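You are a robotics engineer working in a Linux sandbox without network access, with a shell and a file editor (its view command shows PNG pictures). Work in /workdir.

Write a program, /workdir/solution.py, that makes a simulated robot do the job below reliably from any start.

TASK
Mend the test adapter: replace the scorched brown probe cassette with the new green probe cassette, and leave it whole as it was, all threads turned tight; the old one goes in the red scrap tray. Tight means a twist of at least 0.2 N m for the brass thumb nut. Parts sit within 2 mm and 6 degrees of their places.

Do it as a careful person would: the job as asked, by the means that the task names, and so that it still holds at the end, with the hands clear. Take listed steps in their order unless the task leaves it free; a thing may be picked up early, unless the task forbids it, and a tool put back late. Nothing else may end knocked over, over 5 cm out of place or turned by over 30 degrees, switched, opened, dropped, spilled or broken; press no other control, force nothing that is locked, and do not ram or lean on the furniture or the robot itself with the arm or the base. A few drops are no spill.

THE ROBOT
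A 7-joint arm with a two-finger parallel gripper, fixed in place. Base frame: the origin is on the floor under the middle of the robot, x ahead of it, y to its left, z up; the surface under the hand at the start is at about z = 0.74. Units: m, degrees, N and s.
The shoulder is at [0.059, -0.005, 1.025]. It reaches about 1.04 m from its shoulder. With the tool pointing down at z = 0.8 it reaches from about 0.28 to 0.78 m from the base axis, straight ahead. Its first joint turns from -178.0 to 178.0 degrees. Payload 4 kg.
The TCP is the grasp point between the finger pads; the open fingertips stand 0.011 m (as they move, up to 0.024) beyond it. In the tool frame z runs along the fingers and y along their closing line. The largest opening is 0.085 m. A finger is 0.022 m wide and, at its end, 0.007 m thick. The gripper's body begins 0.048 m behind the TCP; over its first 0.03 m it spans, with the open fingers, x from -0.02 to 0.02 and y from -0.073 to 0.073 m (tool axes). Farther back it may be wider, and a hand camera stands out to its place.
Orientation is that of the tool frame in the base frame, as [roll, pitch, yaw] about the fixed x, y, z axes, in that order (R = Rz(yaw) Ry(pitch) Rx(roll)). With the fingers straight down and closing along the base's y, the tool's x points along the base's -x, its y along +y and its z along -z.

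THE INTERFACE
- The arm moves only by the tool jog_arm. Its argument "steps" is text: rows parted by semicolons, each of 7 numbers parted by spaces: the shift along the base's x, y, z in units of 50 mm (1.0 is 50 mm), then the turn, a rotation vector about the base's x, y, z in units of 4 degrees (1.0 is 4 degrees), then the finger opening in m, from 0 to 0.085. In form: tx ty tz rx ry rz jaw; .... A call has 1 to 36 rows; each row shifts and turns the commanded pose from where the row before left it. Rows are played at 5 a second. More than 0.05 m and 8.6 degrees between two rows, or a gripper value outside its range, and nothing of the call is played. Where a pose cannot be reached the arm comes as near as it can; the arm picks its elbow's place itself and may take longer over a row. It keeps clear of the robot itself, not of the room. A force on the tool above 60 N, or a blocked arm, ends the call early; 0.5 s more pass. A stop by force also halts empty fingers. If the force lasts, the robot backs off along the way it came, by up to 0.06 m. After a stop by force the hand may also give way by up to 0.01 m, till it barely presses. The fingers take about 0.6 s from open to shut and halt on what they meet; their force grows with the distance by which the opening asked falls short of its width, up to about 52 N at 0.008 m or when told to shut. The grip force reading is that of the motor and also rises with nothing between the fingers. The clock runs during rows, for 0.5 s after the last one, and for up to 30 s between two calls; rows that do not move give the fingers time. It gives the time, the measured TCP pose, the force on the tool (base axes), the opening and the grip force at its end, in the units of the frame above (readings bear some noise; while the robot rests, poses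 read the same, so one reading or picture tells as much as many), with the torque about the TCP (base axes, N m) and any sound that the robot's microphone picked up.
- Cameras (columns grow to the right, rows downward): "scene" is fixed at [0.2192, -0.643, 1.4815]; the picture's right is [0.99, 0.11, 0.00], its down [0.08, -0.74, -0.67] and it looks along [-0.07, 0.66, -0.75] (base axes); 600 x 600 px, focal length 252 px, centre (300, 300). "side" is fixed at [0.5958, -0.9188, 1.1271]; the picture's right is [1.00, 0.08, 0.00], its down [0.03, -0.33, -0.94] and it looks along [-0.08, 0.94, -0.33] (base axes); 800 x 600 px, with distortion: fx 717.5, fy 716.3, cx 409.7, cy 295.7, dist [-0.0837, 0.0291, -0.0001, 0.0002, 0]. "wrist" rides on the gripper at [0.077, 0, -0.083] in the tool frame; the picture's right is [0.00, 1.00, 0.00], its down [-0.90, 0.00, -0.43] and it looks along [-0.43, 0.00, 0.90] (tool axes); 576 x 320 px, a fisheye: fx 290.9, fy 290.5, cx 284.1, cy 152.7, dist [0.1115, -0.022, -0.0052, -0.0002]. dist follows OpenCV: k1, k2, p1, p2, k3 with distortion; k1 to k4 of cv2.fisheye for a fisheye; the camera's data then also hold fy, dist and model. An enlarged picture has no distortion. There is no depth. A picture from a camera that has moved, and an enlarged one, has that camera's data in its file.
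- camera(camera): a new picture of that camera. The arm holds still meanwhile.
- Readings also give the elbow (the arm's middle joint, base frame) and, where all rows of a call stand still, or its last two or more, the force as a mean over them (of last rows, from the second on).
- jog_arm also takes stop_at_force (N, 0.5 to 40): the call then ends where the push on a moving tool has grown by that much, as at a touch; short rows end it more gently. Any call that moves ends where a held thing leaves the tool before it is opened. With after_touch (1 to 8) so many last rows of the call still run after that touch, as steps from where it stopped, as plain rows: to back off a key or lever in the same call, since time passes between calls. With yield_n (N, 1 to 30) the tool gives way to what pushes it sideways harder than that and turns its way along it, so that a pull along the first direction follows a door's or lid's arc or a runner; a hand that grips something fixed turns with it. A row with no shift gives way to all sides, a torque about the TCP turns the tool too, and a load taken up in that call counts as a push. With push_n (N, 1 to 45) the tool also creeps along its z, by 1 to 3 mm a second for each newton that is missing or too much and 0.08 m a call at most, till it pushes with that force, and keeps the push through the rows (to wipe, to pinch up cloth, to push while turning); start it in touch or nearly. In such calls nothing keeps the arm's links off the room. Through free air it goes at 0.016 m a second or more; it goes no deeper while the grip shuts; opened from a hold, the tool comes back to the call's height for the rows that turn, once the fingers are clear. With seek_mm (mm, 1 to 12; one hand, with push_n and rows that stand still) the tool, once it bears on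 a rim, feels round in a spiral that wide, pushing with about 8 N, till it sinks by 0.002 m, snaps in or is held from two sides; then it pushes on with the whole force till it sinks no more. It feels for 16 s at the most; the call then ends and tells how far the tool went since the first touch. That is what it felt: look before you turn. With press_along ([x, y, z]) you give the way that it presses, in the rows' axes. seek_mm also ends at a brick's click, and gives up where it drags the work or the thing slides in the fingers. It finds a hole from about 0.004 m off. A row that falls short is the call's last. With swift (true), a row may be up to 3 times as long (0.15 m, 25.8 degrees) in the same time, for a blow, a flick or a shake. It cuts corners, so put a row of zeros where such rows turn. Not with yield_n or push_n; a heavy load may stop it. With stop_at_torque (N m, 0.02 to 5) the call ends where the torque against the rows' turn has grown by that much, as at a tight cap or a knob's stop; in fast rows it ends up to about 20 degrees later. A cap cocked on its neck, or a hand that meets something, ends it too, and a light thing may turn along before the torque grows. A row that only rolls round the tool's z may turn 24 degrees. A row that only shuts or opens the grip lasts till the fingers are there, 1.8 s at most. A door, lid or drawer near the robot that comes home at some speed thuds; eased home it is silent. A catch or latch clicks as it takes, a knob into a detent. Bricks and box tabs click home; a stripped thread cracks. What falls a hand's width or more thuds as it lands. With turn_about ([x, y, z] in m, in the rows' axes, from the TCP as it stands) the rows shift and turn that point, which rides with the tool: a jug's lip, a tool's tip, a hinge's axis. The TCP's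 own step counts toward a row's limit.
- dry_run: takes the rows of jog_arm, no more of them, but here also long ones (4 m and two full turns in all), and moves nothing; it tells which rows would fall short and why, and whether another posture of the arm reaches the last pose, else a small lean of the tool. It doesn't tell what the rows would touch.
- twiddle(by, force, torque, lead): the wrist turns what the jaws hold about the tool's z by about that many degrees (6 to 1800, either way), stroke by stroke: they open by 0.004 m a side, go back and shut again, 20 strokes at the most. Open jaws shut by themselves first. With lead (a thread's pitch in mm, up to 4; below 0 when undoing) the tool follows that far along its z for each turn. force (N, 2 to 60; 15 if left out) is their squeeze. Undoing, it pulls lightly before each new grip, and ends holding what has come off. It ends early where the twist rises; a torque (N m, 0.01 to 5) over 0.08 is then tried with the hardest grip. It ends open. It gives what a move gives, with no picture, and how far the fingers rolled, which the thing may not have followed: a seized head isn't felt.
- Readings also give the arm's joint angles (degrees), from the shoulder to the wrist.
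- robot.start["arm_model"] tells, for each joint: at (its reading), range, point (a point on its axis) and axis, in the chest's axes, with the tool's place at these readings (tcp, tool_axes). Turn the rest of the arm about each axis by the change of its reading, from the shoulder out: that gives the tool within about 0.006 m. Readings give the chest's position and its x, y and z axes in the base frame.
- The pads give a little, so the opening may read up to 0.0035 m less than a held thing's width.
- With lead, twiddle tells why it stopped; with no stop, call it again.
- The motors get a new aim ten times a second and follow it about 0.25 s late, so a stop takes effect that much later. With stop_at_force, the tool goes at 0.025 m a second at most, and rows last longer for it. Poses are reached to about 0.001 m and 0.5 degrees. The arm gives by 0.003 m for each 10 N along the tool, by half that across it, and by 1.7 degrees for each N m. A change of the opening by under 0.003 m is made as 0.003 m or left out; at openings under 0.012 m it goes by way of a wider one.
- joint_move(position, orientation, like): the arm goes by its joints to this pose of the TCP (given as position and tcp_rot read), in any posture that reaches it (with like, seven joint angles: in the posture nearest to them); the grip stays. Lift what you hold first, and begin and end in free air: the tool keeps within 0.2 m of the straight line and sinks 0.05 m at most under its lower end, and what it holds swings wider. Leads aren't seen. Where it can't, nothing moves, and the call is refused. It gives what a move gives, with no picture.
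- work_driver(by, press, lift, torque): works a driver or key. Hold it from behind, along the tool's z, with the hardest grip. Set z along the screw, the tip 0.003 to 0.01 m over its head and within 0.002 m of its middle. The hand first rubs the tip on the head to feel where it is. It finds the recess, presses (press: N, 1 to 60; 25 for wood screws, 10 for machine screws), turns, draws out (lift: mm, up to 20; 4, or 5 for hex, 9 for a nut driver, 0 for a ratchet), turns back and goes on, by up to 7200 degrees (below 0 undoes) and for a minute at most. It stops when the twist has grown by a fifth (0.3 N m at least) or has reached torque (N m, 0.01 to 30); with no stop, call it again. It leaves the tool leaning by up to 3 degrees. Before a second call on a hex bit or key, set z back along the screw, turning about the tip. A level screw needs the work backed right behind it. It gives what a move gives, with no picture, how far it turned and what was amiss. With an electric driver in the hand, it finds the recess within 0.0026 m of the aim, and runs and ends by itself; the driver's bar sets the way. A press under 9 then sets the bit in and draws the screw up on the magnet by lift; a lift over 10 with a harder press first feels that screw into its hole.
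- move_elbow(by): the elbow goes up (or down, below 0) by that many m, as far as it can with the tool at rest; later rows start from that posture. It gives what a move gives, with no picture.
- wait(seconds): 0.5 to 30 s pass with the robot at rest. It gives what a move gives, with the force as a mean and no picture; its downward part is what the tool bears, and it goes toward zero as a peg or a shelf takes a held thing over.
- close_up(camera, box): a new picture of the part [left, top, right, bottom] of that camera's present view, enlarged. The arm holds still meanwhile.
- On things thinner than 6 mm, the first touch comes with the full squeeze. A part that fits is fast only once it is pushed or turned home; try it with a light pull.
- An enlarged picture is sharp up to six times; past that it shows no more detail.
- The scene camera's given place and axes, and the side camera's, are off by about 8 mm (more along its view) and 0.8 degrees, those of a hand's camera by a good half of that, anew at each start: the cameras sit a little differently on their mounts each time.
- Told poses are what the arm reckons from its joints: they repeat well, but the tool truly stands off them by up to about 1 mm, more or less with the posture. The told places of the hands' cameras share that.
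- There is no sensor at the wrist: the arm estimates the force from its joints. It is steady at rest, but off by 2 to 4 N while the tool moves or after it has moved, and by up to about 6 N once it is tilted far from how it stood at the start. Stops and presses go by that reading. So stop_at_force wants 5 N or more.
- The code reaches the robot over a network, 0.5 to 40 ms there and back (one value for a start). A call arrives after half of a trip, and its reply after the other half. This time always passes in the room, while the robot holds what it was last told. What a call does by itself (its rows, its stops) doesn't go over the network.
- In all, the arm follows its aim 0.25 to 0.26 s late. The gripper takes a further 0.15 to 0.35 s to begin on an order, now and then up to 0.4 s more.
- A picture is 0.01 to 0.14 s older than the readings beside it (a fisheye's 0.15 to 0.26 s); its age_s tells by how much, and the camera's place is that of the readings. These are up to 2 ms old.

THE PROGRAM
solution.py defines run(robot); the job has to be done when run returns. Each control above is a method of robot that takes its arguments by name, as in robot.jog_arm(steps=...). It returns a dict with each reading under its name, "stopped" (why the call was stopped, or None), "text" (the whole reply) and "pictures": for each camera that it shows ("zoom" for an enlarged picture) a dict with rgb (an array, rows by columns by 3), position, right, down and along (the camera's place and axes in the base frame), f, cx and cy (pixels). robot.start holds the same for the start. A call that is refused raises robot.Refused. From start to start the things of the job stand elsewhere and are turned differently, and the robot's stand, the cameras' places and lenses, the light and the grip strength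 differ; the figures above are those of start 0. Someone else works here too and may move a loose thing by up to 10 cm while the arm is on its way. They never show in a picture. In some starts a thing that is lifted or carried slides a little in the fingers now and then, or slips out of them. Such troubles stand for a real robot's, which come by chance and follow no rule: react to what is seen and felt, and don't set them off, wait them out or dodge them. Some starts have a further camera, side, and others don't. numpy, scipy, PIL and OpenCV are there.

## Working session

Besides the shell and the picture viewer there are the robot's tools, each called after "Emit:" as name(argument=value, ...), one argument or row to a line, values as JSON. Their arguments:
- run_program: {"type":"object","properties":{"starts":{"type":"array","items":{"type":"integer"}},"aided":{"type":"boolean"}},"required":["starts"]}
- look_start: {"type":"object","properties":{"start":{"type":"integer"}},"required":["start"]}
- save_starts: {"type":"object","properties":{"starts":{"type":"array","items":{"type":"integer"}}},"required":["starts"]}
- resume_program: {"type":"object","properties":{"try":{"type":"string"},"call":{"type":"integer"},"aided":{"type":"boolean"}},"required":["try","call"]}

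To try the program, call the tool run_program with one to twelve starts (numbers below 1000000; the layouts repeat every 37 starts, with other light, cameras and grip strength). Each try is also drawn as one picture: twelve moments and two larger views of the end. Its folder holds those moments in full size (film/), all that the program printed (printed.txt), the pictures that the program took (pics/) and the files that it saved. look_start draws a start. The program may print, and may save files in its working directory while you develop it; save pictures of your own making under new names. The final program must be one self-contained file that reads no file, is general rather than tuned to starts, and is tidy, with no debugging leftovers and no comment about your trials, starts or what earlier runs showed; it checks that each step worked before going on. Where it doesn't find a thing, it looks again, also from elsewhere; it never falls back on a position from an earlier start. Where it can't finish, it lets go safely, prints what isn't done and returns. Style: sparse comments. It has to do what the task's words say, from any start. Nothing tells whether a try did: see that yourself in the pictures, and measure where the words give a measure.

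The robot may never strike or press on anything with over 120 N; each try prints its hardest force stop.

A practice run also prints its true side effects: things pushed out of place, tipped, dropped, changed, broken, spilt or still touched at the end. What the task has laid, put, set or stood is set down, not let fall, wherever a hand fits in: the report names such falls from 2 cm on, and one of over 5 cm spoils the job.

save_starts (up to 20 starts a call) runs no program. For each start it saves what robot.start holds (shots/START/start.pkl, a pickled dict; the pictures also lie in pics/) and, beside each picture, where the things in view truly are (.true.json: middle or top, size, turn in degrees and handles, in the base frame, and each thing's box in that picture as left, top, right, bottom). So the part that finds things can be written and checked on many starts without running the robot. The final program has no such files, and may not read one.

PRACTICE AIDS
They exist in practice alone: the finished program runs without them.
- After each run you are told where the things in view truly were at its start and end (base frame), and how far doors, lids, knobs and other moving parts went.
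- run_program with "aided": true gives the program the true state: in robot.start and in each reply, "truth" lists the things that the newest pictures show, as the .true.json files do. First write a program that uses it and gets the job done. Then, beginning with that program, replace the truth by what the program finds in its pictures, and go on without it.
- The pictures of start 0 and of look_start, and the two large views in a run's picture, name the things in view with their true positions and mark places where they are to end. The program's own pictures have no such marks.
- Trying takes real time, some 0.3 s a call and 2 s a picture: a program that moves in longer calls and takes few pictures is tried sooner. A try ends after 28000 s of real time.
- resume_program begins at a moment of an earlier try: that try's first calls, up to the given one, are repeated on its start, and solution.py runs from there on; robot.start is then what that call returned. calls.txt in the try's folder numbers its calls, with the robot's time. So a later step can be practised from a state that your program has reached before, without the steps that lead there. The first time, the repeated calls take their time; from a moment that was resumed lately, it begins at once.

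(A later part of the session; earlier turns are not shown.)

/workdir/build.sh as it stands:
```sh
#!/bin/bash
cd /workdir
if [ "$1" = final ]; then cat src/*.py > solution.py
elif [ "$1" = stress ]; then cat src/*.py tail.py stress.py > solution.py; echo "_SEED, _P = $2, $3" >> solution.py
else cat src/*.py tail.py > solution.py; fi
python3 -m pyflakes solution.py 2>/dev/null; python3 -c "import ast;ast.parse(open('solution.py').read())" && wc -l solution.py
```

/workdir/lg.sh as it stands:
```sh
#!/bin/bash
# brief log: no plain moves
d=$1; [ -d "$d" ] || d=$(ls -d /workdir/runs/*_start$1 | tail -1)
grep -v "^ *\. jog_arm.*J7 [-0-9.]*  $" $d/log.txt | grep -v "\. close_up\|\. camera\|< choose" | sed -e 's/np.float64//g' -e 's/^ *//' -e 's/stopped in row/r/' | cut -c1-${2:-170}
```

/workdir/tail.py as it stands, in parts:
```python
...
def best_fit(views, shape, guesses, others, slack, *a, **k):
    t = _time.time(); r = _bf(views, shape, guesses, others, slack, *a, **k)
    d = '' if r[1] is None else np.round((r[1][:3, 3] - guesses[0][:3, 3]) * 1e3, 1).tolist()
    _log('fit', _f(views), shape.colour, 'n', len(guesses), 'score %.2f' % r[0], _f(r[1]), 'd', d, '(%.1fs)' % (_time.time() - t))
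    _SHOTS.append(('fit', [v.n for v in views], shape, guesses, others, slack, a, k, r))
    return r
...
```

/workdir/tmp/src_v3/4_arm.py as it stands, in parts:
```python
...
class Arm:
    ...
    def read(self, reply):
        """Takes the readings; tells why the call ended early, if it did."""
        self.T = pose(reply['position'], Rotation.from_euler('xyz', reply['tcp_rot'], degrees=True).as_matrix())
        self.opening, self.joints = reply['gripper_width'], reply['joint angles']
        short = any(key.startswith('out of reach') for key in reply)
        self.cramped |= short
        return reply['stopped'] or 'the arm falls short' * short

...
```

Emit:
run_program(
  starts=[12,15,16,17,18,19,20,21,22,26,27,28],
  aided=true,
)

```text
start 12: the program crashed; ended at 1338 s after 355 calls; force stops 0; side effects: none; picture: runs/018_start12/film.png
truly, at the start (base frame, m): grey test adapter middle [0.485, 0.289, 0.778], turned -16.0 degrees; green probe cassette middle [0.635, 0.423, 0.755], turned 145.0 degrees; blue clamping frame middle [0.485, 0.289, 0.799], turned -16.0 degrees; brass thumb nut middle [0.421, 0.307, 0.812], turned -16.0 degrees; brass thumb nut middle [0.549, 0.272, 0.812], turned -16.0 degrees; scorched brown probe cassette middle [0.485, 0.289, 0.789], turned -16.0 degrees; red scrap tray top [0.753, 0.202, 0.744], turned -45.0 degrees
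truly, at the end (base frame, m): grey test adapter middle [0.485, 0.288, 0.778], turned -15.0 degrees; green probe cassette middle [0.485, 0.289, 0.789], turned 165.0 degrees; blue clamping frame middle [0.485, 0.29, 0.799], turned -15.0 degrees; brass thumb nut middle [0.421, 0.307, 0.812], turned -70.0 degrees; brass thumb nut middle [0.549, 0.272, 0.812], turned -143.0 degrees; scorched brown probe cassette middle [0.753, 0.201, 0.759], turned -45.0 degrees; red scrap tray top [0.753, 0.202, 0.744], turned -45.0 degrees
Done.
real 548 s, 65 views
Traceback (most recent call last):
  File "solution.py", line 1691, in run
    _pickle.dump((_VIEWS, [(s[0], s[1], _plain(s[2]), s[3], [(_plain(o), P) for o, P in s[4]], *s[5:]) for s in _SHOTS]), open('shots.pkl', 'wb'))
    ~~~~~~~~~~~~^^^^^^^^^^^^^^^^^^^^^^^^^^^^^^^^^^^^^^^^^^^^^^^^^^^^^^^^^^^^^^^^^^^^^^^^^^^^^^^^^^^^^^^^^^^^^^^^^^^^^^^^^^^^^^^^^^^^^^^^^^^^^^^^^^
_pickle.PicklingError: Can't pickle <function agreement at 0x7f0ed67a5120>: import of module '<run_path>' failed

start 15: the program crashed; ended at 1340 s after 350 calls; force stops 0; side effects: none; picture: runs/018_start15/film.png
truly, at the start (base frame, m): grey test adapter middle [0.518, -0.127, 0.778], turned -76.0 degrees; green probe cassette middle [0.553, 0.075, 0.755], turned -48.0 degrees; blue clamping frame middle [0.519, -0.127, 0.799], turned -76.0 degrees; brass thumb nut middle [0.503, -0.063, 0.812], turned -76.0 degrees; brass thumb nut middle [0.535, -0.191, 0.812], turned -76.0 degrees; scorched brown probe cassette middle [0.519, -0.127, 0.789], turned -76.0 degrees; red scrap tray top [0.575, -0.34, 0.744], turned -90.0 degrees; red scrap tray middle [0.575, -0.34, 0.755], turned -90.0 degrees; leaflet middle [0.811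, -0.281, 0.873], turned -69.0 degrees
truly, at the end (base frame, m): grey test adapter middle [0.518, -0.127, 0.778], turned -76.0 degrees; green probe cassette middle [0.519, -0.127, 0.789], turned -76.0 degrees; blue clamping frame middle [0.52, -0.127, 0.799], turned -76.0 degrees; brass thumb nut middle [0.503, -0.063, 0.812], turned -39.0 degrees; brass thumb nut middle [0.535, -0.191, 0.812], turned 106.0 degrees; scorched brown probe cassette middle [0.576, -0.341, 0.759], turned -90.0 degrees; red scrap tray top [0.575, -0.34, 0.744], turned -90.0 degrees; red scrap tray middle [0.575, -0.34, 0.755], turned -90.0 degrees; leaflet middle [0.811, -0.281, 0.873], turned -69.0 degrees
Done.
real 564 s, 67 views
Traceback (most recent call last):
  File "solution.py", line 1691, in run
    _pickle.dump((_VIEWS, [(s[0], s[1], _plain(s[2]), s[3], [(_plain(o), P) for o, P in s[4]], *s[5:]) for s in _SHOTS]), open('shots.pkl', 'wb'))
    ~~~~~~~~~~~~^^^^^^^^^^^^^^^^^^^^^^^^^^^^^^^^^^^^^^^^^^^^^^^^^^^^^^^^^^^^^^^^^^^^^^^^^^^^^^^^^^^^^^^^^^^^^^^^^^^^^^^^^^^^^^^^^^^^^^^^^^^^^^^^^^
_pickle.PicklingError: Can't pickle <function agreement at 0x7f9b995ad120>: import of module '<run_path>' failed

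start 16: the program crashed; ended at 1296 s after 353 calls; force stops 0; side effects: none; picture: runs/018_start16/film.png
truly, at the start (base frame, m): grey test adapter middle [0.43, 0.444, 0.778], turned -66.0 degrees; green probe cassette middle [0.356, 0.675, 0.755], turned -169.0 degrees; blue clamping frame middle [0.43, 0.444, 0.799], turned -66.0 degrees; brass thumb nut middle [0.404, 0.505, 0.812], turned -66.0 degrees; brass thumb nut middle [0.457, 0.384, 0.812], turned -66.0 degrees; scorched brown probe cassette middle [0.43, 0.444, 0.789], turned -66.0 degrees; red scrap tray top [0.647, 0.308, 0.744], turned -45.0 degrees
truly, at the end (base frame, m): grey test adapter middle [0.43, 0.444, 0.778], turned -66.0 degrees; green probe cassette middle [0.431, 0.444, 0.789], turned -66.0 degrees; blue clamping frame middle [0.431, 0.445, 0.799], turned -66.0 degrees; brass thumb nut middle [0.404, 0.505, 0.812], turned 96.0 degrees; brass thumb nut middle [0.457, 0.384, 0.812], turned 126.0 degrees; scorched brown probe cassette middle [0.648, 0.308, 0.759], turned 135.0 degrees; red scrap tray top [0.647, 0.308, 0.744], turned -45.0 degrees; red scrap tray middle [0.647, 0.308, 0.755], turned -45.0 degrees
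Done.
real 539 s, 65 views
Traceback (most recent call last):
  File "solution.py", line 1691, in run
    _pickle.dump((_VIEWS, [(s[0], s[1], _plain(s[2]), s[3], [(_plain(o), P) for o, P in s[4]], *s[5:]) for s in _SHOTS]), open('shots.pkl', 'wb'))
    ~~~~~~~~~~~~^^^^^^^^^^^^^^^^^^^^^^^^^^^^^^^^^^^^^^^^^^^^^^^^^^^^^^^^^^^^^^^^^^^^^^^^^^^^^^^^^^^^^^^^^^^^^^^^^^^^^^^^^^^^^^^^^^^^^^^^^^^^^^^^^^
_pickle.PicklingError: Can't pickle <function agreement at 0x7f6e33fad120>: import of module '<run_path>' failed

start 17: the program crashed; ended at 1388 s after 367 calls; force stops 0; side effects: none; picture: runs/018_start17/film.png
truly, at the start (base frame, m): grey test adapter middle [0.548, 0.415, 0.778], turned -39.0 degrees; green probe cassette middle [0.493, 0.599, 0.755], turned 46.0 degrees; blue clamping frame middle [0.549, 0.415, 0.799], turned -39.0 degrees; brass thumb nut middle [0.497, 0.457, 0.812], turned -39.0 degrees; brass thumb nut middle [0.6, 0.374, 0.812], turned -39.0 degrees; scorched brown probe cassette middle [0.549, 0.415, 0.789], turned -39.0 degrees; red scrap tray top [0.718, 0.237, 0.744], turned -45.0 degrees
truly, at the end (base frame, m): grey test adapter middle [0.548, 0.415, 0.778], turned -39.0 degrees; green probe cassette middle [0.549, 0.416, 0.789], turned -40.0 degrees; blue clamping frame middle [0.548, 0.416, 0.799], turned -40.0 degrees; brass thumb nut middle [0.497, 0.458, 0.812], turned 89.0 degrees; brass thumb nut middle [0.599, 0.374, 0.812], turned 83.0 degrees; scorched brown probe cassette middle [0.72, 0.237, 0.759], turned -45.0 degrees; red scrap tray top [0.718, 0.237, 0.744], turned -45.0 degrees
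Done.
real 580 s, 69 views
Traceback (most recent call last):
  File "solution.py", line 1691, in run
    _pickle.dump((_VIEWS, [(s[0], s[1], _plain(s[2]), s[3], [(_plain(o), P) for o, P in s[4]], *s[5:]) for s in _SHOTS]), open('shots.pkl', 'wb'))
    ~~~~~~~~~~~~^^^^^^^^^^^^^^^^^^^^^^^^^^^^^^^^^^^^^^^^^^^^^^^^^^^^^^^^^^^^^^^^^^^^^^^^^^^^^^^^^^^^^^^^^^^^^^^^^^^^^^^^^^^^^^^^^^^^^^^^^^^^^^^^^^
_pickle.PicklingError: Can't pickle <function agreement at 0x7fe4dea99120>: import of module '<run_path>' failed

start 18: the program crashed; ended at 1350 s after 368 calls; force stops 0; side effects: none; picture: runs/018_start18/film.png
truly, at the start (base frame, m): grey test adapter middle [0.518, -0.118, 0.778], turned -33.0 degrees; green probe cassette middle [0.605, 0.158, 0.755], turned 43.0 degrees; blue clamping frame middle [0.518, -0.118, 0.799], turned -33.0 degrees; brass thumb nut middle [0.463, -0.082, 0.812], turned -33.0 degrees; brass thumb nut middle [0.574, -0.154, 0.812], turned -33.0 degrees; scorched brown probe cassette middle [0.518, -0.118, 0.789], turned -33.0 degrees; red scrap tray top [0.575, -0.34, 0.744], turned -90.0 degrees; red scrap tray middle [0.575, -0.34, 0.755], turned -90.0 degrees
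truly, at the end (base frame, m): grey test adapter middle [0.518, -0.118, 0.778], turned -33.0 degrees; green probe cassette middle [0.518, -0.118, 0.789], turned -33.0 degrees; blue clamping frame middle [0.519, -0.118, 0.799], turned -33.0 degrees; brass thumb nut middle [0.463, -0.081, 0.812], turned 8.0 degrees; brass thumb nut middle [0.573, -0.154, 0.812], turned 151.0 degrees; scorched brown probe cassette middle [0.576, -0.341, 0.759], turned -90.0 degrees; red scrap tray top [0.575, -0.34, 0.744], turned -90.0 degrees; leaflet middle [0.822, -0.153, 0.873], turned -109.0 degrees
Trouble: stopped in row 15: the held thing left the tool; the commanded pose is now the measured one.
Done.
real 547 s, 68 views
Traceback (most recent call last):
  File "solution.py", line 1691, in run
    _pickle.dump((_VIEWS, [(s[0], s[1], _plain(s[2]), s[3], [(_plain(o), P) for o, P in s[4]], *s[5:]) for s in _SHOTS]), open('shots.pkl', 'wb'))
    ~~~~~~~~~~~~^^^^^^^^^^^^^^^^^^^^^^^^^^^^^^^^^^^^^^^^^^^^^^^^^^^^^^^^^^^^^^^^^^^^^^^^^^^^^^^^^^^^^^^^^^^^^^^^^^^^^^^^^^^^^^^^^^^^^^^^^^^^^^^^^^
_pickle.PicklingError: Can't pickle <function agreement at 0x7f2bf4135120>: import of module '<run_path>' failed

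start 19: the program crashed; ended at 1378 s after 389 calls; force stops 0; side effects: none; picture: runs/018_start19/film.png
truly, at the start (base frame, m): grey test adapter middle [0.591, 0.414, 0.778], turned -104.0 degrees; green probe cassette middle [0.364, 0.451, 0.755], turned 56.0 degrees; blue clamping frame middle [0.592, 0.414, 0.799], turned -104.0 degrees; brass thumb nut middle [0.608, 0.478, 0.812], turned -104.0 degrees; brass thumb nut middle [0.576, 0.35, 0.812], turned -104.0 degrees; scorched brown probe cassette middle [0.592, 0.414, 0.789], turned -104.0 degrees; red scrap tray top [0.753, 0.202, 0.744], turned -45.0 degrees
truly, at the end (base frame, m): grey test adapter middle [0.589, 0.411, 0.778], turned -105.0 degrees; green probe cassette middle [0.589, 0.411, 0.789], turned 75.0 degrees; blue clamping frame middle [0.59, 0.411, 0.799], turned -104.0 degrees; brass thumb nut middle [0.606, 0.475, 0.812], turned 178.0 degrees; brass thumb nut middle [0.573, 0.347, 0.812], turned 144.0 degrees; scorched brown probe cassette middle [0.743, 0.213, 0.759], turned 135.0 degrees; red scrap tray top [0.753, 0.202, 0.744], turned -45.0 degrees; red scrap tray middle [0.753, 0.202, 0.755], turned -45.0 degrees
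Done.
real 571 s, 71 views
Traceback (most recent call last):
  File "solution.py", line 1691, in run
    _pickle.dump((_VIEWS, [(s[0], s[1], _plain(s[2]), s[3], [(_plain(o), P) for o, P in s[4]], *s[5:]) for s in _SHOTS]), open('shots.pkl', 'wb'))
    ~~~~~~~~~~~~^^^^^^^^^^^^^^^^^^^^^^^^^^^^^^^^^^^^^^^^^^^^^^^^^^^^^^^^^^^^^^^^^^^^^^^^^^^^^^^^^^^^^^^^^^^^^^^^^^^^^^^^^^^^^^^^^^^^^^^^^^^^^^^^^^
_pickle.PicklingError: Can't pickle <function agreement at 0x7f8909e5d120>: import of module '<run_path>' failed

start 20: the program crashed; ended at 1332 s after 353 calls; force stops 0; side effects: none; picture: runs/018_start20/film.png
truly, at the start (base frame, m): grey test adapter middle [0.56, 0.37, 0.778], turned -42.0 degrees; green probe cassette middle [0.379, 0.323, 0.755], turned 26.0 degrees; blue clamping frame middle [0.561, 0.371, 0.799], turned -42.0 degrees; brass thumb nut middle [0.511, 0.415, 0.812], turned -42.0 degrees; brass thumb nut middle [0.61, 0.327, 0.812], turned -42.0 degrees; scorched brown probe cassette middle [0.561, 0.371, 0.789], turned -42.0 degrees; red scrap tray top [0.753, 0.272, 0.744], turned -45.0 degrees
truly, at the end (base frame, m): grey test adapter middle [0.56, 0.37, 0.778], turned -42.0 degrees; green probe cassette middle [0.561, 0.371, 0.789], turned -41.0 degrees; blue clamping frame middle [0.561, 0.372, 0.799], turned -41.0 degrees; brass thumb nut middle [0.511, 0.415, 0.812], turned -75.0 degrees; brass thumb nut middle [0.61, 0.327, 0.812], turned -98.0 degrees; scorched brown probe cassette middle [0.753, 0.272, 0.759], turned -45.0 degrees; red scrap tray top [0.753, 0.272, 0.744], turned -45.0 degrees; red scrap tray middle [0.753, 0.272, 0.755], turned -45.0 degrees
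Done.
real 526 s, 65 views
Traceback (most recent call last):
  File "solution.py", line 1691, in run
    _pickle.dump((_VIEWS, [(s[0], s[1], _plain(s[2]), s[3], [(_plain(o), P) for o, P in s[4]], *s[5:]) for s in _SHOTS]), open('shots.pkl', 'wb'))
    ~~~~~~~~~~~~^^^^^^^^^^^^^^^^^^^^^^^^^^^^^^^^^^^^^^^^^^^^^^^^^^^^^^^^^^^^^^^^^^^^^^^^^^^^^^^^^^^^^^^^^^^^^^^^^^^^^^^^^^^^^^^^^^^^^^^^^^^^^^^^^^
_pickle.PicklingError: Can't pickle <function agreement at 0x7f5604039120>: import of module '<run_path>' failed

start 21: the program crashed; ended at 1336 s after 344 calls; force stops 0; side effects: none; picture: runs/018_start21/film.png
truly, at the start (base frame, m): grey test adapter middle [0.381, 0.422, 0.778], turned -5.0 degrees; green probe cassette middle [0.45, 0.653, 0.755], turned 171.0 degrees; blue clamping frame middle [0.381, 0.422, 0.799], turned -5.0 degrees; brass thumb nut middle [0.315, 0.428, 0.812], turned -5.0 degrees; brass thumb nut middle [0.446, 0.417, 0.812], turned -5.0 degrees; scorched brown probe cassette middle [0.381, 0.422, 0.789], turned -5.0 degrees; red scrap tray top [0.612, 0.272, 0.744], turned -45.0 degrees; red scrap tray middle [0.612, 0.272, 0.755], turned -45.0 degrees
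truly, at the end (base frame, m): grey test adapter middle [0.381, 0.421, 0.778], turned -5.0 degrees; green probe cassette middle [0.381, 0.422, 0.789], turned 175.0 degrees; blue clamping frame middle [0.381, 0.423, 0.799], turned -5.0 degrees; brass thumb nut middle [0.315, 0.428, 0.812], turned -167.0 degrees; brass thumb nut middle [0.447, 0.417, 0.812], turned 179.0 degrees; scorched brown probe cassette middle [0.614, 0.273, 0.759], turned -45.0 degrees; red scrap tray top [0.612, 0.272, 0.744], turned -45.0 degrees; red scrap tray middle [0.612, 0.272, 0.755], turned -45.0 degrees
Done.
real 537 s, 65 views
Traceback (most recent call last):
  File "solution.py", line 1691, in run
    _pickle.dump((_VIEWS, [(s[0], s[1], _plain(s[2]), s[3], [(_plain(o), P) for o, P in s[4]], *s[5:]) for s in _SHOTS]), open('shots.pkl', 'wb'))
    ~~~~~~~~~~~~^^^^^^^^^^^^^^^^^^^^^^^^^^^^^^^^^^^^^^^^^^^^^^^^^^^^^^^^^^^^^^^^^^^^^^^^^^^^^^^^^^^^^^^^^^^^^^^^^^^^^^^^^^^^^^^^^^^^^^^^^^^^^^^^^^
_pickle.PicklingError: Can't pickle <function agreement at 0x7fe2dbe3d120>: import of module '<run_path>' failed

start 22: the program crashed; ended at 1311 s after 344 calls; force stops 0; side effects: none; picture: runs/018_start22/film.png
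truly, at the start (base frame, m): grey test adapter middle [0.492, 0.443, 0.778], turned -65.0 degrees; green probe cassette middle [0.287, 0.517, 0.755], turned 94.0 degrees; blue clamping frame middle [0.493, 0.444, 0.799], turned -65.0 degrees; brass thumb nut middle [0.465, 0.504, 0.812], turned -65.0 degrees; brass thumb nut middle [0.52, 0.384, 0.812], turned -65.0 degrees; scorched brown probe cassette middle [0.493, 0.444, 0.789], turned -65.0 degrees; red scrap tray top [0.647, 0.237, 0.744], turned -45.0 degrees; red scrap tray middle [0.647, 0.237, 0.755], turned -45.0 degrees
truly, at the end (base frame, m): grey test adapter middle [0.492, 0.443, 0.778], turned -65.0 degrees; green probe cassette middle [0.493, 0.444, 0.789], turned 115.0 degrees; blue clamping frame middle [0.493, 0.444, 0.799], turned -65.0 degrees; brass thumb nut middle [0.465, 0.504, 0.812], turned -124.0 degrees; brass thumb nut middle [0.52, 0.384, 0.812], turned 86.0 degrees; scorched brown probe cassette middle [0.647, 0.238, 0.759], turned 135.0 degrees; red scrap tray top [0.647, 0.237, 0.744], turned -45.0 degrees; red scrap tray middle [0.647, 0.237, 0.755], turned -45.0 degrees
Done.
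real 536 s, 65 views
Traceback (most recent call last):
  File "solution.py", line 1691, in run
    _pickle.dump((_VIEWS, [(s[0], s[1], _plain(s[2]), s[3], [(_plain(o), P) for o, P in s[4]], *s[5:]) for s in _SHOTS]), open('shots.pkl', 'wb'))
    ~~~~~~~~~~~~^^^^^^^^^^^^^^^^^^^^^^^^^^^^^^^^^^^^^^^^^^^^^^^^^^^^^^^^^^^^^^^^^^^^^^^^^^^^^^^^^^^^^^^^^^^^^^^^^^^^^^^^^^^^^^^^^^^^^^^^^^^^^^^^^^
_pickle.PicklingError: Can't pickle <function agreement at 0x7f3607d65120>: import of module '<run_path>' failed

start 26: the program crashed; ended at 1286 s after 333 calls; force stops 0; side effects: none; picture: runs/018_start26/film.png
truly, at the start (base frame, m): grey test adapter middle [0.594, 0.394, 0.778], turned -78.0 degrees; green probe cassette middle [0.395, 0.296, 0.755], turned -137.0 degrees; blue clamping frame middle [0.595, 0.394, 0.799], turned -78.0 degrees; brass thumb nut middle [0.581, 0.458, 0.812], turned -78.0 degrees; brass thumb nut middle [0.609, 0.329, 0.812], turned -78.0 degrees; scorched brown probe cassette middle [0.595, 0.394, 0.789], turned -78.0 degrees; red scrap tray top [0.718, 0.166, 0.744], turned -45.0 degrees
truly, at the end (base frame, m): grey test adapter middle [0.594, 0.394, 0.778], turned -78.0 degrees; green probe cassette middle [0.595, 0.394, 0.789], turned -78.0 degrees; blue clamping frame middle [0.594, 0.393, 0.799], turned -78.0 degrees; brass thumb nut middle [0.58, 0.458, 0.812], turned -156.0 degrees; brass thumb nut middle [0.608, 0.329, 0.812], turned -113.0 degrees; scorched brown probe cassette middle [0.72, 0.167, 0.759], turned 135.0 degrees; red scrap tray top [0.718, 0.166, 0.744], turned -45.0 degrees
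Done.
real 563 s, 65 views
Traceback (most recent call last):
  File "solution.py", line 1691, in run
    _pickle.dump((_VIEWS, [(s[0], s[1], _plain(s[2]), s[3], [(_plain(o), P) for o, P in s[4]], *s[5:]) for s in _SHOTS]), open('shots.pkl', 'wb'))
    ~~~~~~~~~~~~^^^^^^^^^^^^^^^^^^^^^^^^^^^^^^^^^^^^^^^^^^^^^^^^^^^^^^^^^^^^^^^^^^^^^^^^^^^^^^^^^^^^^^^^^^^^^^^^^^^^^^^^^^^^^^^^^^^^^^^^^^^^^^^^^^
_pickle.PicklingError: Can't pickle <function agreement at 0x7fc71dc9d120>: import of module '<run_path>' failed

start 27: the program crashed; ended at 1299 s after 342 calls; force stops 0; side effects: none; picture: runs/018_start27/film.png
truly, at the start (base frame, m): grey test adapter middle [0.423, 0.219, 0.778], turned -26.0 degrees; green probe cassette middle [0.272, 0.398, 0.755], turned -70.0 degrees; blue clamping frame middle [0.423, 0.219, 0.799], turned -26.0 degrees; brass thumb nut middle [0.364, 0.248, 0.812], turned -26.0 degrees; brass thumb nut middle [0.483, 0.191, 0.812], turned -26.0 degrees; scorched brown probe cassette middle [0.423, 0.219, 0.789], turned -26.0 degrees; red scrap tray top [0.647, 0.237, 0.744], turned -45.0 degrees; red scrap tray middle [0.647, 0.237, 0.755], turned -45.0 degrees
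truly, at the end (base frame, m): grey test adapter middle [0.423, 0.219, 0.778], turned -26.0 degrees; green probe cassette middle [0.423, 0.22, 0.789], turned 155.0 degrees; blue clamping frame middle [0.424, 0.22, 0.799], turned -26.0 degrees; brass thumb nut middle [0.364, 0.248, 0.812], turned -163.0 degrees; brass thumb nut middle [0.483, 0.191, 0.812], turned 177.0 degrees; scorched brown probe cassette middle [0.648, 0.237, 0.759], turned -45.0 degrees; red scrap tray top [0.647, 0.237, 0.744], turned -45.0 degrees; red scrap tray middle [0.647, 0.237, 0.755], turned -45.0 degrees
Done.
real 547 s, 65 views
Traceback (most recent call last):
  File "solution.py", line 1691, in run
    _pickle.dump((_VIEWS, [(s[0], s[1], _plain(s[2]), s[3], [(_plain(o), P) for o, P in s[4]], *s[5:]) for s in _SHOTS]), open('shots.pkl', 'wb'))
    ~~~~~~~~~~~~^^^^^^^^^^^^^^^^^^^^^^^^^^^^^^^^^^^^^^^^^^^^^^^^^^^^^^^^^^^^^^^^^^^^^^^^^^^^^^^^^^^^^^^^^^^^^^^^^^^^^^^^^^^^^^^^^^^^^^^^^^^^^^^^^^
_pickle.PicklingError: Can't pickle <function agreement at 0x7f0e900d9120>: import of module '<run_path>' failed

start 28: the program crashed; ended at 1347 s after 357 calls; force stops 0; side effects: none; picture: runs/018_start28/film.png
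truly, at the start (base frame, m): grey test adapter middle [0.544, 0.397, 0.778], turned -96.0 degrees; green probe cassette middle [0.331, 0.563, 0.755], turned 128.0 degrees; blue clamping frame middle [0.545, 0.397, 0.799], turned -96.0 degrees; brass thumb nut middle [0.552, 0.463, 0.812], turned -96.0 degrees; brass thumb nut middle [0.538, 0.332, 0.812], turned -96.0 degrees; scorched brown probe cassette middle [0.545, 0.397, 0.789], turned -96.0 degrees; red scrap tray top [0.718, 0.237, 0.744], turned -45.0 degrees
truly, at the end (base frame, m): grey test adapter middle [0.544, 0.397, 0.778], turned -96.0 degrees; green probe cassette middle [0.545, 0.397, 0.789], turned 84.0 degrees; blue clamping frame middle [0.546, 0.398, 0.799], turned -96.0 degrees; brass thumb nut middle [0.552, 0.463, 0.812], turned 18.0 degrees; brass thumb nut middle [0.538, 0.332, 0.812], turned 48.0 degrees; scorched brown probe cassette middle [0.718, 0.238, 0.759], turned 135.0 degrees; red scrap tray top [0.718, 0.237, 0.744], turned -45.0 degrees
Done.
real 570 s, 69 views
Traceback (most recent call last):
  File "solution.py", line 1691, in run
    _pickle.dump((_VIEWS, [(s[0], s[1], _plain(s[2]), s[3], [(_plain(o), P) for o, P in s[4]], *s[5:]) for s in _SHOTS]), open('shots.pkl', 'wb'))
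    ~~~~~~~~~~~~^^^^^^^^^^^^^^^^^^^^^^^^^^^^^^^^^^^^^^^^^^^^^^^^^^^^^^^^^^^^^^^^^^^^^^^^^^^^^^^^^^^^^^^^^^^^^^^^^^^^^^^^^^^^^^^^^^^^^^^^^^^^^^^^^^
_pickle.PicklingError: Can't pickle <function agreement at 0x7f94bdfad120>: import of module '<run_path>' failed
```

```bash
cd /workdir && python3 - <<'E'
s=open('tail.py').read()
s=s.replace("others, slack, a, k, r))","others, slack, tuple(x for x in a if not callable(x)), {q: v for q, v in k.items() if not callable(v)}, r))")
i=s.index("    _pickle.dump(")
s=s[:i]+"    try:\n    "+s[i:].rstrip('\n')+"\n    except Exception as e: print('no dump', repr(e)[:80])\n"
open('tail.py','w').write(s)
E
tail -8 tail.py; ./build.sh stress 11 0.5; for s in 15 17 28 18; do grep -c "sight\|feel" runs/018_start$s/log.txt; grep "< feel" runs/018_start$s/log.txt | awk '{printf "%.1f ", $5*1000}'; echo; done
```

```text
    t = _time.time()
    try: _run(_Proxy(robot))
    except Exception:
        _log(_tb.format_exc()); print(_tb.format_exc()[-700:])
    print('real %.0f s, %d views' % (_time.time() - t, len(_VIEWS)))
    try:
        _pickle.dump((_VIEWS, [(s[0], s[1], _plain(s[2]), s[3], [(_plain(o), P) for o, P in s[4]], *s[5:]) for s in _SHOTS]), open('shots.pkl', 'wb'))
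    except Exception as e: print('no dump', repr(e)[:80])
1725 solution.py
25
3.6 1.9 1.5 1.6 0.8 2.1 0.8 0.7 0.3 0.6 0.4 0.6 1.3 0.6 0.9 0.5 0.1 0.2 0.8 0.4 0.4 0.5 
25
1.2 0.5 1.9 1.5 0.4 1.8 0.2 1.0 0.9 0.9 0.2 0.8 1.7 0.4 1.2 0.5 0.2 0.2 0.2 1.3 0.4 0.3 
23
0.7 0.4 0.8 0.3 0.4 0.9 0.3 1.4 0.6 1.1 0.5 0.7 1.2 0.3 1.0 3.1 0.5 0.9 0.3 0.4 
25
1.4 1.8 1.7 1.9 1.3 1.0 1.0 0.4 7.0 0.6 0.6 1.0 0.3 0.3 0.8 0.3 0.4 1.1 0.4 0.3 
```

Emit:
run_program(
  starts=[29,30,31,33,34,35,7,3,10,15],
  aided=true,
)

```text
start 29: the program ran to its end; ended at 1421 s after 467 calls; force stops 0; side effects: none; picture: runs/019_start29/film.png
truly, at the start (base frame, m): grey test adapter middle [0.464, 0.434, 0.778], turned -53.0 degrees; green probe cassette middle [0.466, 0.65, 0.755], turned -48.0 degrees; blue clamping frame middle [0.465, 0.435, 0.799], turned -53.0 degrees; brass thumb nut middle [0.425, 0.488, 0.812], turned -53.0 degrees; brass thumb nut middle [0.504, 0.382, 0.812], turned -53.0 degrees; scorched brown probe cassette middle [0.465, 0.435, 0.789], turned -53.0 degrees; red scrap tray top [0.647, 0.308, 0.744], turned -45.0 degrees; red scrap tray middle [0.647, 0.308, 0.755], turned -45.0 degrees
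truly, at the end (base frame, m): grey test adapter middle [0.465, 0.434, 0.778], turned -53.0 degrees; green probe cassette middle [0.466, 0.435, 0.789], turned -53.0 degrees; blue clamping frame middle [0.465, 0.435, 0.799], turned -53.0 degrees; brass thumb nut middle [0.426, 0.488, 0.812], turned -1.0 degrees; brass thumb nut middle [0.29, 0.553, 0.753], turned 68.0 degrees; scorched brown probe cassette middle [0.649, 0.309, 0.759], turned 135.0 degrees; red scrap tray top [0.647, 0.308, 0.744], turned -45.0 degrees; red scrap tray middle [0.647, 0.308, 0.755], turned -45.0 degrees
Trouble: let fall on purpose.
Trouble: let fall on purpose.
Trouble: let fall on purpose.
Trouble: no way to reach it.
Trouble: no way to reach it.
Trouble: stopped in row 6: the held thing left the tool; the commanded pose is now the measured one.
Trouble: let fall on purpose.
Trouble: stopped in row 12: the held thing left the tool; the commanded pose is now the measured one.
Trouble: no way to reach it.
Trouble: no way to reach it.
Not done: put on the second nut; tighten the second nut; check the work.
real 586 s, 99 views

start 30: the program ran to its end; ended at 1085 s after 405 calls; force stops 0; side effects: scrap tray was pushed out of place; picture: runs/019_start30/film.png
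truly, at the start (base frame, m): grey test adapter middle [0.426, -0.058, 0.778], turned -100.0 degrees; green probe cassette middle [0.602, 0.079, 0.755], turned 124.0 degrees; blue clamping frame middle [0.427, -0.058, 0.799], turned -100.0 degrees; brass thumb nut middle [0.438, 0.007, 0.812], turned -100.0 degrees; brass thumb nut middle [0.415, -0.123, 0.812], turned -100.0 degrees; scorched brown probe cassette middle [0.427, -0.058, 0.789], turned -100.0 degrees; red scrap tray top [0.575, -0.24, 0.744], turned -90.0 degrees; red scrap tray middle [0.575, -0.24, 0.755], turned -90.0 degrees
truly, at the end (base frame, m): grey test adapter middle [0.426, -0.058, 0.778], turned -100.0 degrees; green probe cassette middle [0.546, 0.115, 0.755], turned 141.0 degrees; blue clamping frame middle [0.426, -0.058, 0.799], turned -100.0 degrees; brass thumb nut middle [0.481, 0.15, 0.748], turned -9.0 degrees; brass thumb nut middle [0.854, -0.31, 0.748], turned 115.0 degrees; scorched brown probe cassette middle [0.427, -0.058, 0.789], turned -100.0 degrees; red scrap tray top [0.516, -0.238, 0.744], turned -63.0 degrees; leaflet middle [0.499, 0.143, 0.804], turned -107.0 degrees; red scrap tray middle [0.516, -0.238, 0.755], turned -63.0 degrees
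Trouble: let fall on purpose.
Trouble: the test adapter is not where it should be.
Trouble: the test adapter is not to be seen.
Trouble: the test adapter is not to be seen.
Trouble: the test adapter is not to be seen.
Trouble: the test adapter is not to be seen.
Trouble: the test adapter is not to be seen.
Trouble: the test adapter is not to be seen.
Not done: find the test adapter; take off the frame; put the brown cassette in the tray; put the green cassette in place; put on the first nut; tighten the first nut; put on the second nut; tighten the second nut; check the work.
real 415 s, 112 views

start 31: the program ran to its end; ended at 1458 s after 400 calls; force stops 0; side effects: none; picture: runs/019_start31/film.png
truly, at the start (base frame, m): grey test adapter middle [0.518, -0.035, 0.778], turned -107.0 degrees; green probe cassette middle [0.565, 0.144, 0.755], turned -71.0 degrees; blue clamping frame middle [0.518, -0.035, 0.799], turned -107.0 degrees; brass thumb nut middle [0.537, 0.028, 0.812], turned -107.0 degrees; brass thumb nut middle [0.5, -0.099, 0.812], turned -107.0 degrees; scorched brown probe cassette middle [0.518, -0.035, 0.789], turned -107.0 degrees; red scrap tray top [0.575, -0.29, 0.744], turned -90.0 degrees; red scrap tray middle [0.575, -0.29, 0.755], turned -90.0 degrees; leaflet middle [0.842, -0.187, 0.873], turned -81.0 degrees
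truly, at the end (base frame, m): grey test adapter middle [0.518, -0.035, 0.778], turned -107.0 degrees; green probe cassette middle [0.518, -0.035, 0.789], turned 73.0 degrees; blue clamping frame middle [0.519, -0.035, 0.799], turned -107.0 degrees; brass thumb nut middle [0.537, 0.028, 0.812], turned 100.0 degrees; brass thumb nut middle [0.5, -0.099, 0.812], turned 146.0 degrees; scorched brown probe cassette middle [0.575, -0.291, 0.759], turned 90.0 degrees; red scrap tray top [0.575, -0.29, 0.744], turned -90.0 degrees; red scrap tray middle [0.575, -0.29, 0.755], turned -90.0 degrees
Trouble: let fall on purpose.
Trouble: no way to reach it.
Done.
real 551 s, 77 views

start 33: the program ran to its end; ended at 1689 s after 538 calls; force stops 0; side effects: none; picture: runs/019_start33/film.png
truly, at the start (base frame, m): grey test adapter middle [0.545, 0.058, 0.778], turned -43.0 degrees; green probe cassette middle [0.476, 0.279, 0.755], turned -98.0 degrees; blue clamping frame middle [0.545, 0.059, 0.799], turned -43.0 degrees; brass thumb nut middle [0.497, 0.104, 0.812], turned -43.0 degrees; brass thumb nut middle [0.593, 0.013, 0.812], turned -43.0 degrees; scorched brown probe cassette middle [0.545, 0.059, 0.789], turned -43.0 degrees; red scrap tray top [0.575, -0.19, 0.744], turned -90.0 degrees; red scrap tray middle [0.575, -0.19, 0.755], turned -90.0 degrees
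truly, at the end (base frame, m): grey test adapter middle [0.544, 0.058, 0.778], turned -43.0 degrees; green probe cassette middle [0.545, 0.059, 0.789], turned -43.0 degrees; blue clamping frame middle [0.546, 0.059, 0.799], turned -43.0 degrees; brass thumb nut middle [0.497, 0.104, 0.812], turned -59.0 degrees; brass thumb nut middle [0.593, 0.013, 0.812], turned 14.0 degrees; scorched brown probe cassette middle [0.576, -0.192, 0.759], turned 91.0 degrees; red scrap tray top [0.576, -0.192, 0.744], turned -89.0 degrees; red scrap tray middle [0.576, -0.192, 0.755], turned -89.0 degrees; leaflet middle [0.838, -0.036, 0.873], turned -107.0 degrees
Trouble: let fall on purpose.
Trouble: let fall on purpose.
Trouble: let fall on purpose.
Trouble: let fall on purpose.
Trouble: the test adapter is not where it should be.
Trouble: let fall on purpose.
Trouble: no way to reach it.
Trouble: no way to reach it.
Done.
real 670 s, 114 views

start 34: the program ran to its end; ended at 1180 s after 439 calls; force stops 0; side effects: none; picture: runs/019_start34/film.png
truly, at the start (base frame, m): grey test adapter middle [0.454, 0.5, 0.778], turned -40.0 degrees; green probe cassette middle [0.314, 0.729, 0.755], turned 19.0 degrees; blue clamping frame middle [0.454, 0.5, 0.799], turned -40.0 degrees; brass thumb nut middle [0.404, 0.542, 0.812], turned -40.0 degrees; brass thumb nut middle [0.505, 0.458, 0.812], turned -40.0 degrees; scorched brown probe cassette middle [0.454, 0.5, 0.789], turned -40.0 degrees; red scrap tray top [0.612, 0.272, 0.744], turned -45.0 degrees; red scrap tray middle [0.612, 0.272, 0.755], turned -45.0 degrees
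truly, at the end (base frame, m): grey test adapter middle [0.454, 0.499, 0.778], turned -40.0 degrees; green probe cassette middle [0.455, 0.5, 0.789], turned 140.0 degrees; blue clamping frame middle [0.454, 0.501, 0.799], turned -40.0 degrees; brass thumb nut middle [0.161, 0.56, 0.752], turned 80.0 degrees; brass thumb nut middle [0.419, 0.296, 0.748], turned 82.0 degrees; scorched brown probe cassette middle [0.612, 0.273, 0.759], turned 135.0 degrees; red scrap tray top [0.612, 0.272, 0.744], turned -45.0 degrees; red scrap tray middle [0.612, 0.272, 0.755], turned -45.0 degrees
Trouble: let fall on purpose.
Trouble: let fall on purpose.
Trouble: let fall on purpose.
Trouble: let fall on purpose.
Trouble: let fall on purpose.
Trouble: let fall on purpose.
Trouble: no way to reach it.
Trouble: no way to reach it.
Trouble: the thumb nut is not where it should be.
Trouble: no way to reach it.
Trouble: the thumb nut is not where it should be.
Not done: put on the first nut; tighten the first nut; put on the second nut; tighten the second nut; check the work.
real 521 s, 100 views

start 35: the program ran to its end; ended at 1272 s after 476 calls; force stops 0; side effects: none; picture: runs/019_start35/film.png
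truly, at the start (base frame, m): grey test adapter middle [0.405, 0.331, 0.778], turned -48.0 degrees; green probe cassette middle [0.546, 0.478, 0.755], turned 131.0 degrees; blue clamping frame middle [0.406, 0.332, 0.799], turned -48.0 degrees; brass thumb nut middle [0.361, 0.381, 0.812], turned -48.0 degrees; brass thumb nut middle [0.45, 0.283, 0.812], turned -48.0 degrees; scorched brown probe cassette middle [0.406, 0.332, 0.789], turned -48.0 degrees; red scrap tray top [0.647, 0.237, 0.744], turned -45.0 degrees
truly, at the end (base frame, m): grey test adapter middle [0.405, 0.331, 0.778], turned -48.0 degrees; green probe cassette middle [0.406, 0.332, 0.789], turned -48.0 degrees; blue clamping frame middle [0.406, 0.332, 0.799], turned -48.0 degrees; brass thumb nut middle [0.58, 0.312, 0.748], turned 68.0 degrees; brass thumb nut middle [0.501, 0.152, 0.748], turned 145.0 degrees; scorched brown probe cassette middle [0.65, 0.239, 0.759], turned 134.0 degrees; red scrap tray top [0.648, 0.237, 0.744], turned -46.0 degrees; red scrap tray middle [0.648, 0.237, 0.755], turned -46.0 degrees
Trouble: stopped in row 8: the held thing left the tool; the commanded pose is now the measured one.
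Trouble: let fall on purpose.
Trouble: let fall on purpose.
Trouble: the fingers missed the clamping frame.
Trouble: no way to reach it.
Trouble: no way to reach it.
Trouble: stopped in row 9: the held thing left the tool; the commanded pose is now the measured one.
Trouble: no way to reach it.
Trouble: no way to reach it.
Trouble: the thumb nut is not where it should be.
Trouble: let fall on purpose.
Not done: put on the first nut; tighten the first nut; put on the second nut; tighten the second nut; check the work.
real 536 s, 104 views

start 7: the program ran to its end; ended at 1324 s after 511 calls; force stops 0; side effects: none; picture: runs/019_start7/film.png
truly, at the start (base frame, m): grey test adapter middle [0.135, 0.687, 0.778], turned -8.0 degrees; green probe cassette middle [0.251, 0.456, 0.755], turned 123.0 degrees; blue clamping frame middle [0.135, 0.688, 0.799], turned -8.0 degrees; brass thumb nut middle [0.069, 0.698, 0.812], turned -8.0 degrees; brass thumb nut middle [0.2, 0.678, 0.812], turned -8.0 degrees; scorched brown probe cassette middle [0.135, 0.688, 0.789], turned -8.0 degrees; red scrap tray top [0.39, 0.575, 0.744], turned 0.0 degrees
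truly, at the end (base frame, m): grey test adapter middle [0.134, 0.687, 0.778], turned -8.0 degrees; green probe cassette middle [0.135, 0.688, 0.789], turned -8.0 degrees; blue clamping frame middle [0.134, 0.688, 0.799], turned -8.0 degrees; brass thumb nut middle [0.231, 0.527, 0.753], turned -107.0 degrees; brass thumb nut middle [0.129, 0.516, 0.748], turned 111.0 degrees; scorched brown probe cassette middle [0.39, 0.576, 0.759], turned 180.0 degrees; red scrap tray top [0.39, 0.575, 0.744], turned 0.0 degrees; red scrap tray middle [0.39, 0.575, 0.755], turned 0.0 degrees
Trouble: let fall on purpose.
Trouble: let fall on purpose.
Trouble: let fall on purpose.
Trouble: let fall on purpose.
Trouble: let fall on purpose.
Trouble: let fall on purpose.
Trouble: the fingers missed the thumb nut.
Trouble: the thumb nut is not where it should be.
Trouble: the thumb nut is not between the fingers.
Trouble: no way to reach it.
Trouble: the thumb nut is not where it should be.
Not done: put on the first nut; tighten the first nut; put on the second nut; tighten the second nut; check the work.
real 557 s, 123 views

start 3: the program ran to its end; ended at 1906 s after 837 calls; force stops 0; side effects: adapter nut on the floor; picture: runs/019_start3/film.png
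truly, at the start (base frame, m): grey test adapter middle [0.611, 0.009, 0.778], turned -135.0 degrees; green probe cassette middle [0.673, 0.264, 0.755], turned -2.0 degrees; blue clamping frame middle [0.612, 0.009, 0.799], turned -135.0 degrees; brass thumb nut middle [0.658, 0.055, 0.812], turned -135.0 degrees; brass thumb nut middle [0.565, -0.038, 0.812], turned -135.0 degrees; scorched brown probe cassette middle [0.612, 0.009, 0.789], turned -135.0 degrees; red scrap tray top [0.575, -0.24, 0.744], turned -90.0 degrees; red scrap tray middle [0.575, -0.24, 0.755], turned -90.0 degrees
truly, at the end (base frame, m): grey test adapter middle [0.611, 0.009, 0.778], turned -135.0 degrees; green probe cassette middle [0.612, 0.009, 0.789], turned 45.0 degrees; blue clamping frame middle [0.612, 0.008, 0.799], turned -135.0 degrees; brass thumb nut middle [-1.67, 1.059, 0.013], turned 155.0 degrees; brass thumb nut middle [0.491, 0.092, 0.748], turned 93.0 degrees; scorched brown probe cassette middle [0.576, -0.242, 0.759], turned 90.0 degrees; red scrap tray top [0.575, -0.243, 0.744], turned -90.0 degrees; red scrap tray middle [0.575, -0.243, 0.755], turned -90.0 degrees
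Trouble: let fall on purpose.
Trouble: let fall on purpose.
Trouble: no way to reach it.
Trouble: no way to reach it.
Trouble: no way to reach it.
Trouble: stopped in row 6: the held thing left the tool; the commanded pose is now the measured one.
Trouble: stopped in row 13: the held thing left the tool; the commanded pose is now the measured one.
Trouble: let fall on purpose.
Trouble: no way to reach it.
Trouble: let fall on purpose.
Trouble: the thumb nut is not to be seen.
Trouble: the thumb nut is not to be seen.
Trouble: the thumb nut is not to be seen.
Trouble: the arm does not get there.
Trouble: the arm does not get there.
Trouble: the arm does not get there.
Not done: find the thumb nut; put on the first nut; tighten the first nut; put on the second nut; tighten the second nut; check the work.
real 674 s, 208 views

start 10: the program ran to its end; ended at 1855 s after 632 calls; force stops 0; side effects: none; picture: runs/019_start10/film.png
truly, at the start (base frame, m): grey test adapter middle [0.445, 0.443, 0.778], turned 3.0 degrees; green probe cassette middle [0.191, 0.551, 0.755], turned -5.0 degrees; blue clamping frame middle [0.445, 0.444, 0.799], turned 3.0 degrees; brass thumb nut middle [0.379, 0.44, 0.812], turned 3.0 degrees; brass thumb nut middle [0.511, 0.448, 0.812], turned 3.0 degrees; scorched brown probe cassette middle [0.445, 0.444, 0.789], turned 3.0 degrees; red scrap tray top [0.612, 0.272, 0.744], turned -45.0 degrees; red scrap tray middle [0.612, 0.272, 0.755], turned -45.0 degrees
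truly, at the end (base frame, m): grey test adapter middle [0.445, 0.443, 0.778], turned 3.0 degrees; green probe cassette middle [0.445, 0.444, 0.789], turned 4.0 degrees; blue clamping frame middle [0.445, 0.444, 0.799], turned 3.0 degrees; brass thumb nut middle [0.379, 0.44, 0.812], turned -106.0 degrees; brass thumb nut middle [0.51, 0.448, 0.812], turned 169.0 degrees; scorched brown probe cassette middle [0.616, 0.275, 0.759], turned -44.0 degrees; red scrap tray top [0.612, 0.272, 0.744], turned -45.0 degrees; red scrap tray middle [0.612, 0.272, 0.755], turned -45.0 degrees
Trouble: let fall on purpose.
Trouble: let fall on purpose.
Trouble: let fall on purpose.
Trouble: let fall on purpose.
Trouble: the fingers do not get round the brown cassette.
Trouble: let fall on purpose.
Trouble: let fall on purpose.
Trouble: let fall on purpose.
Trouble: no way to reach it.
Trouble: the thumb nut is not where it should be.
Trouble: no way to reach it.
Trouble: the thumb nut is not where it should be.
Done.
real 766 s, 136 views

start 15: the program ran to its end; ended at 1700 s after 520 calls; force stops 0; side effects: none; picture: runs/019_start15/film.png
truly, at the start (base frame, m): grey test adapter middle [0.518, -0.127, 0.778], turned -76.0 degrees; green probe cassette middle [0.553, 0.075, 0.755], turned -48.0 degrees; blue clamping frame middle [0.519, -0.127, 0.799], turned -76.0 degrees; brass thumb nut middle [0.503, -0.063, 0.812], turned -76.0 degrees; brass thumb nut middle [0.535, -0.191, 0.812], turned -76.0 degrees; scorched brown probe cassette middle [0.519, -0.127, 0.789], turned -76.0 degrees; red scrap tray top [0.575, -0.34, 0.744], turned -90.0 degrees; red scrap tray middle [0.575, -0.34, 0.755], turned -90.0 degrees; leaflet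 middle [0.811, -0.281, 0.873], turned -69.0 degrees
truly, at the end (base frame, m): grey test adapter middle [0.518, -0.127, 0.778], turned -76.0 degrees; green probe cassette middle [0.518, -0.127, 0.789], turned -76.0 degrees; blue clamping frame middle [0.519, -0.128, 0.799], turned -76.0 degrees; brass thumb nut middle [0.502, -0.063, 0.812], turned 136.0 degrees; brass thumb nut middle [0.535, -0.191, 0.812], turned -5.0 degrees; scorched brown probe cassette middle [0.576, -0.341, 0.759], turned 90.0 degrees; red scrap tray top [0.575, -0.34, 0.744], turned -90.0 degrees; red scrap tray middle [0.575, -0.34, 0.755], turned -90.0 degrees; leaflet middle [0.813, -0.28, 0.873], turned -70.0 degrees
Trouble: let fall on purpose.
Trouble: let fall on purpose.
Trouble: the green cassette is not between the fingers.
Trouble: stopped in row 7: the held thing left the tool; the commanded pose is now the measured one.
Trouble: let fall on purpose.
Trouble: let fall on purpose.
Trouble: no way to reach it.
Done.
real 661 s, 110 views
```

```bash
cd /workdir && python3 ev.py 30 | head -20; grep -n "DROP" runs/019_start30/log.txt; ./lg.sh 30 | grep -n "TRUTH tray" | head -5
```

```text
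41 > take_off nut1
95 > park nut1
113 > release nut1 <0.4799 0.1498 0.7400 y-160.3 t0.0> table
120 > take_off nut2
178 DROP nut2 
205 rec nut2 True [v19 v20] brass score 0.84 <0.8546 -0.3100 0.7399 y0.0 t0.2> TRUTH [([0.481, 0.15, 0.748], -9.0, 0), ([0.854, -0.31, 0.748], 115.0, 0)]
206 > take_off frame
221 ! approach Trouble('the test adapter is not where it should be')  | [v21] grey score 0.35 <0.4270 -0.0581 0.7400 y80.1 t0.0> d [-0.5, -0.7, 0.0]
245 rec adapter False [v24 v25] grey score 0.45 <0.4273 -0.0578 0.7401 y80.1 t0.2> TRUTH [([0.426, -0.058, 0.778], -100.0, 0)]
265 rec adapter False [v29 v30] grey score 0.46 <0.4274 -0.0577 0.7404 y80.1 t0.3> TRUTH [([0.426, -0.058, 0.778], -100.0, 0)]
295 rec adapter False [v35 v36] grey score 0.45 <0.4274 -0.0579 0.7402 y80.0 t0.3> TRUTH [([0.426, -0.058, 0.778], -100.0, 0)]
296 ! search Trouble('the test adapter is not to be seen')
318 rec adapter False [v39 v40] grey score 0.54 <0.4273 -0.0579 0.7400 y80.0 t0.1> TRUTH [([0.426, -0.058, 0.778], -100.0, 0)]
337 rec adapter False [v44 v45] grey score 0.53 <0.4273 -0.0577 0.7404 y80.0 t0.2> TRUTH [([0.426, -0.058, 0.778], -100.0, 0)]
365 rec adapter False [v50 v51] grey score 0.54 <0.4272 -0.0575 0.7400 y79.9 t0.2> TRUTH [([0.426, -0.058, 0.778], -100.0, 0)]
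366 ! search Trouble('the test adapter is not to be seen')
389 rec adapter False [v54 v55] grey score 0.46 <0.4270 -0.0577 0.7403 y80.0 t0.1> TRUTH [([0.426, -0.058, 0.778], -100.0, 0)]
410 rec adapter False [v59 v60] grey score 0.46 <0.4272 -0.0578 0.7400 y80.0 t0.2> TRUTH [([0.426, -0.058, 0.778], -100.0, 0)]
437 rec adapter False [v65 v66] grey score 0.46 <0.4271 -0.0580 0.7400 y80.0 t0.1> TRUTH [([0.426, -0.058, 0.778], -100.0, 0)]
438 ! search Trouble('the test adapter is not to be seen')
179:  DROP nut2 <0.6262 -0.3070 0.8630 y84.9 t0.0> [-0.0, -0.0]
7:TRUTH tray [([0.575, -0.24, 0.755], -90.0, 0)]
101:TRUTH tray [([0.516, -0.238, 0.755], -63.0, 0)]
```

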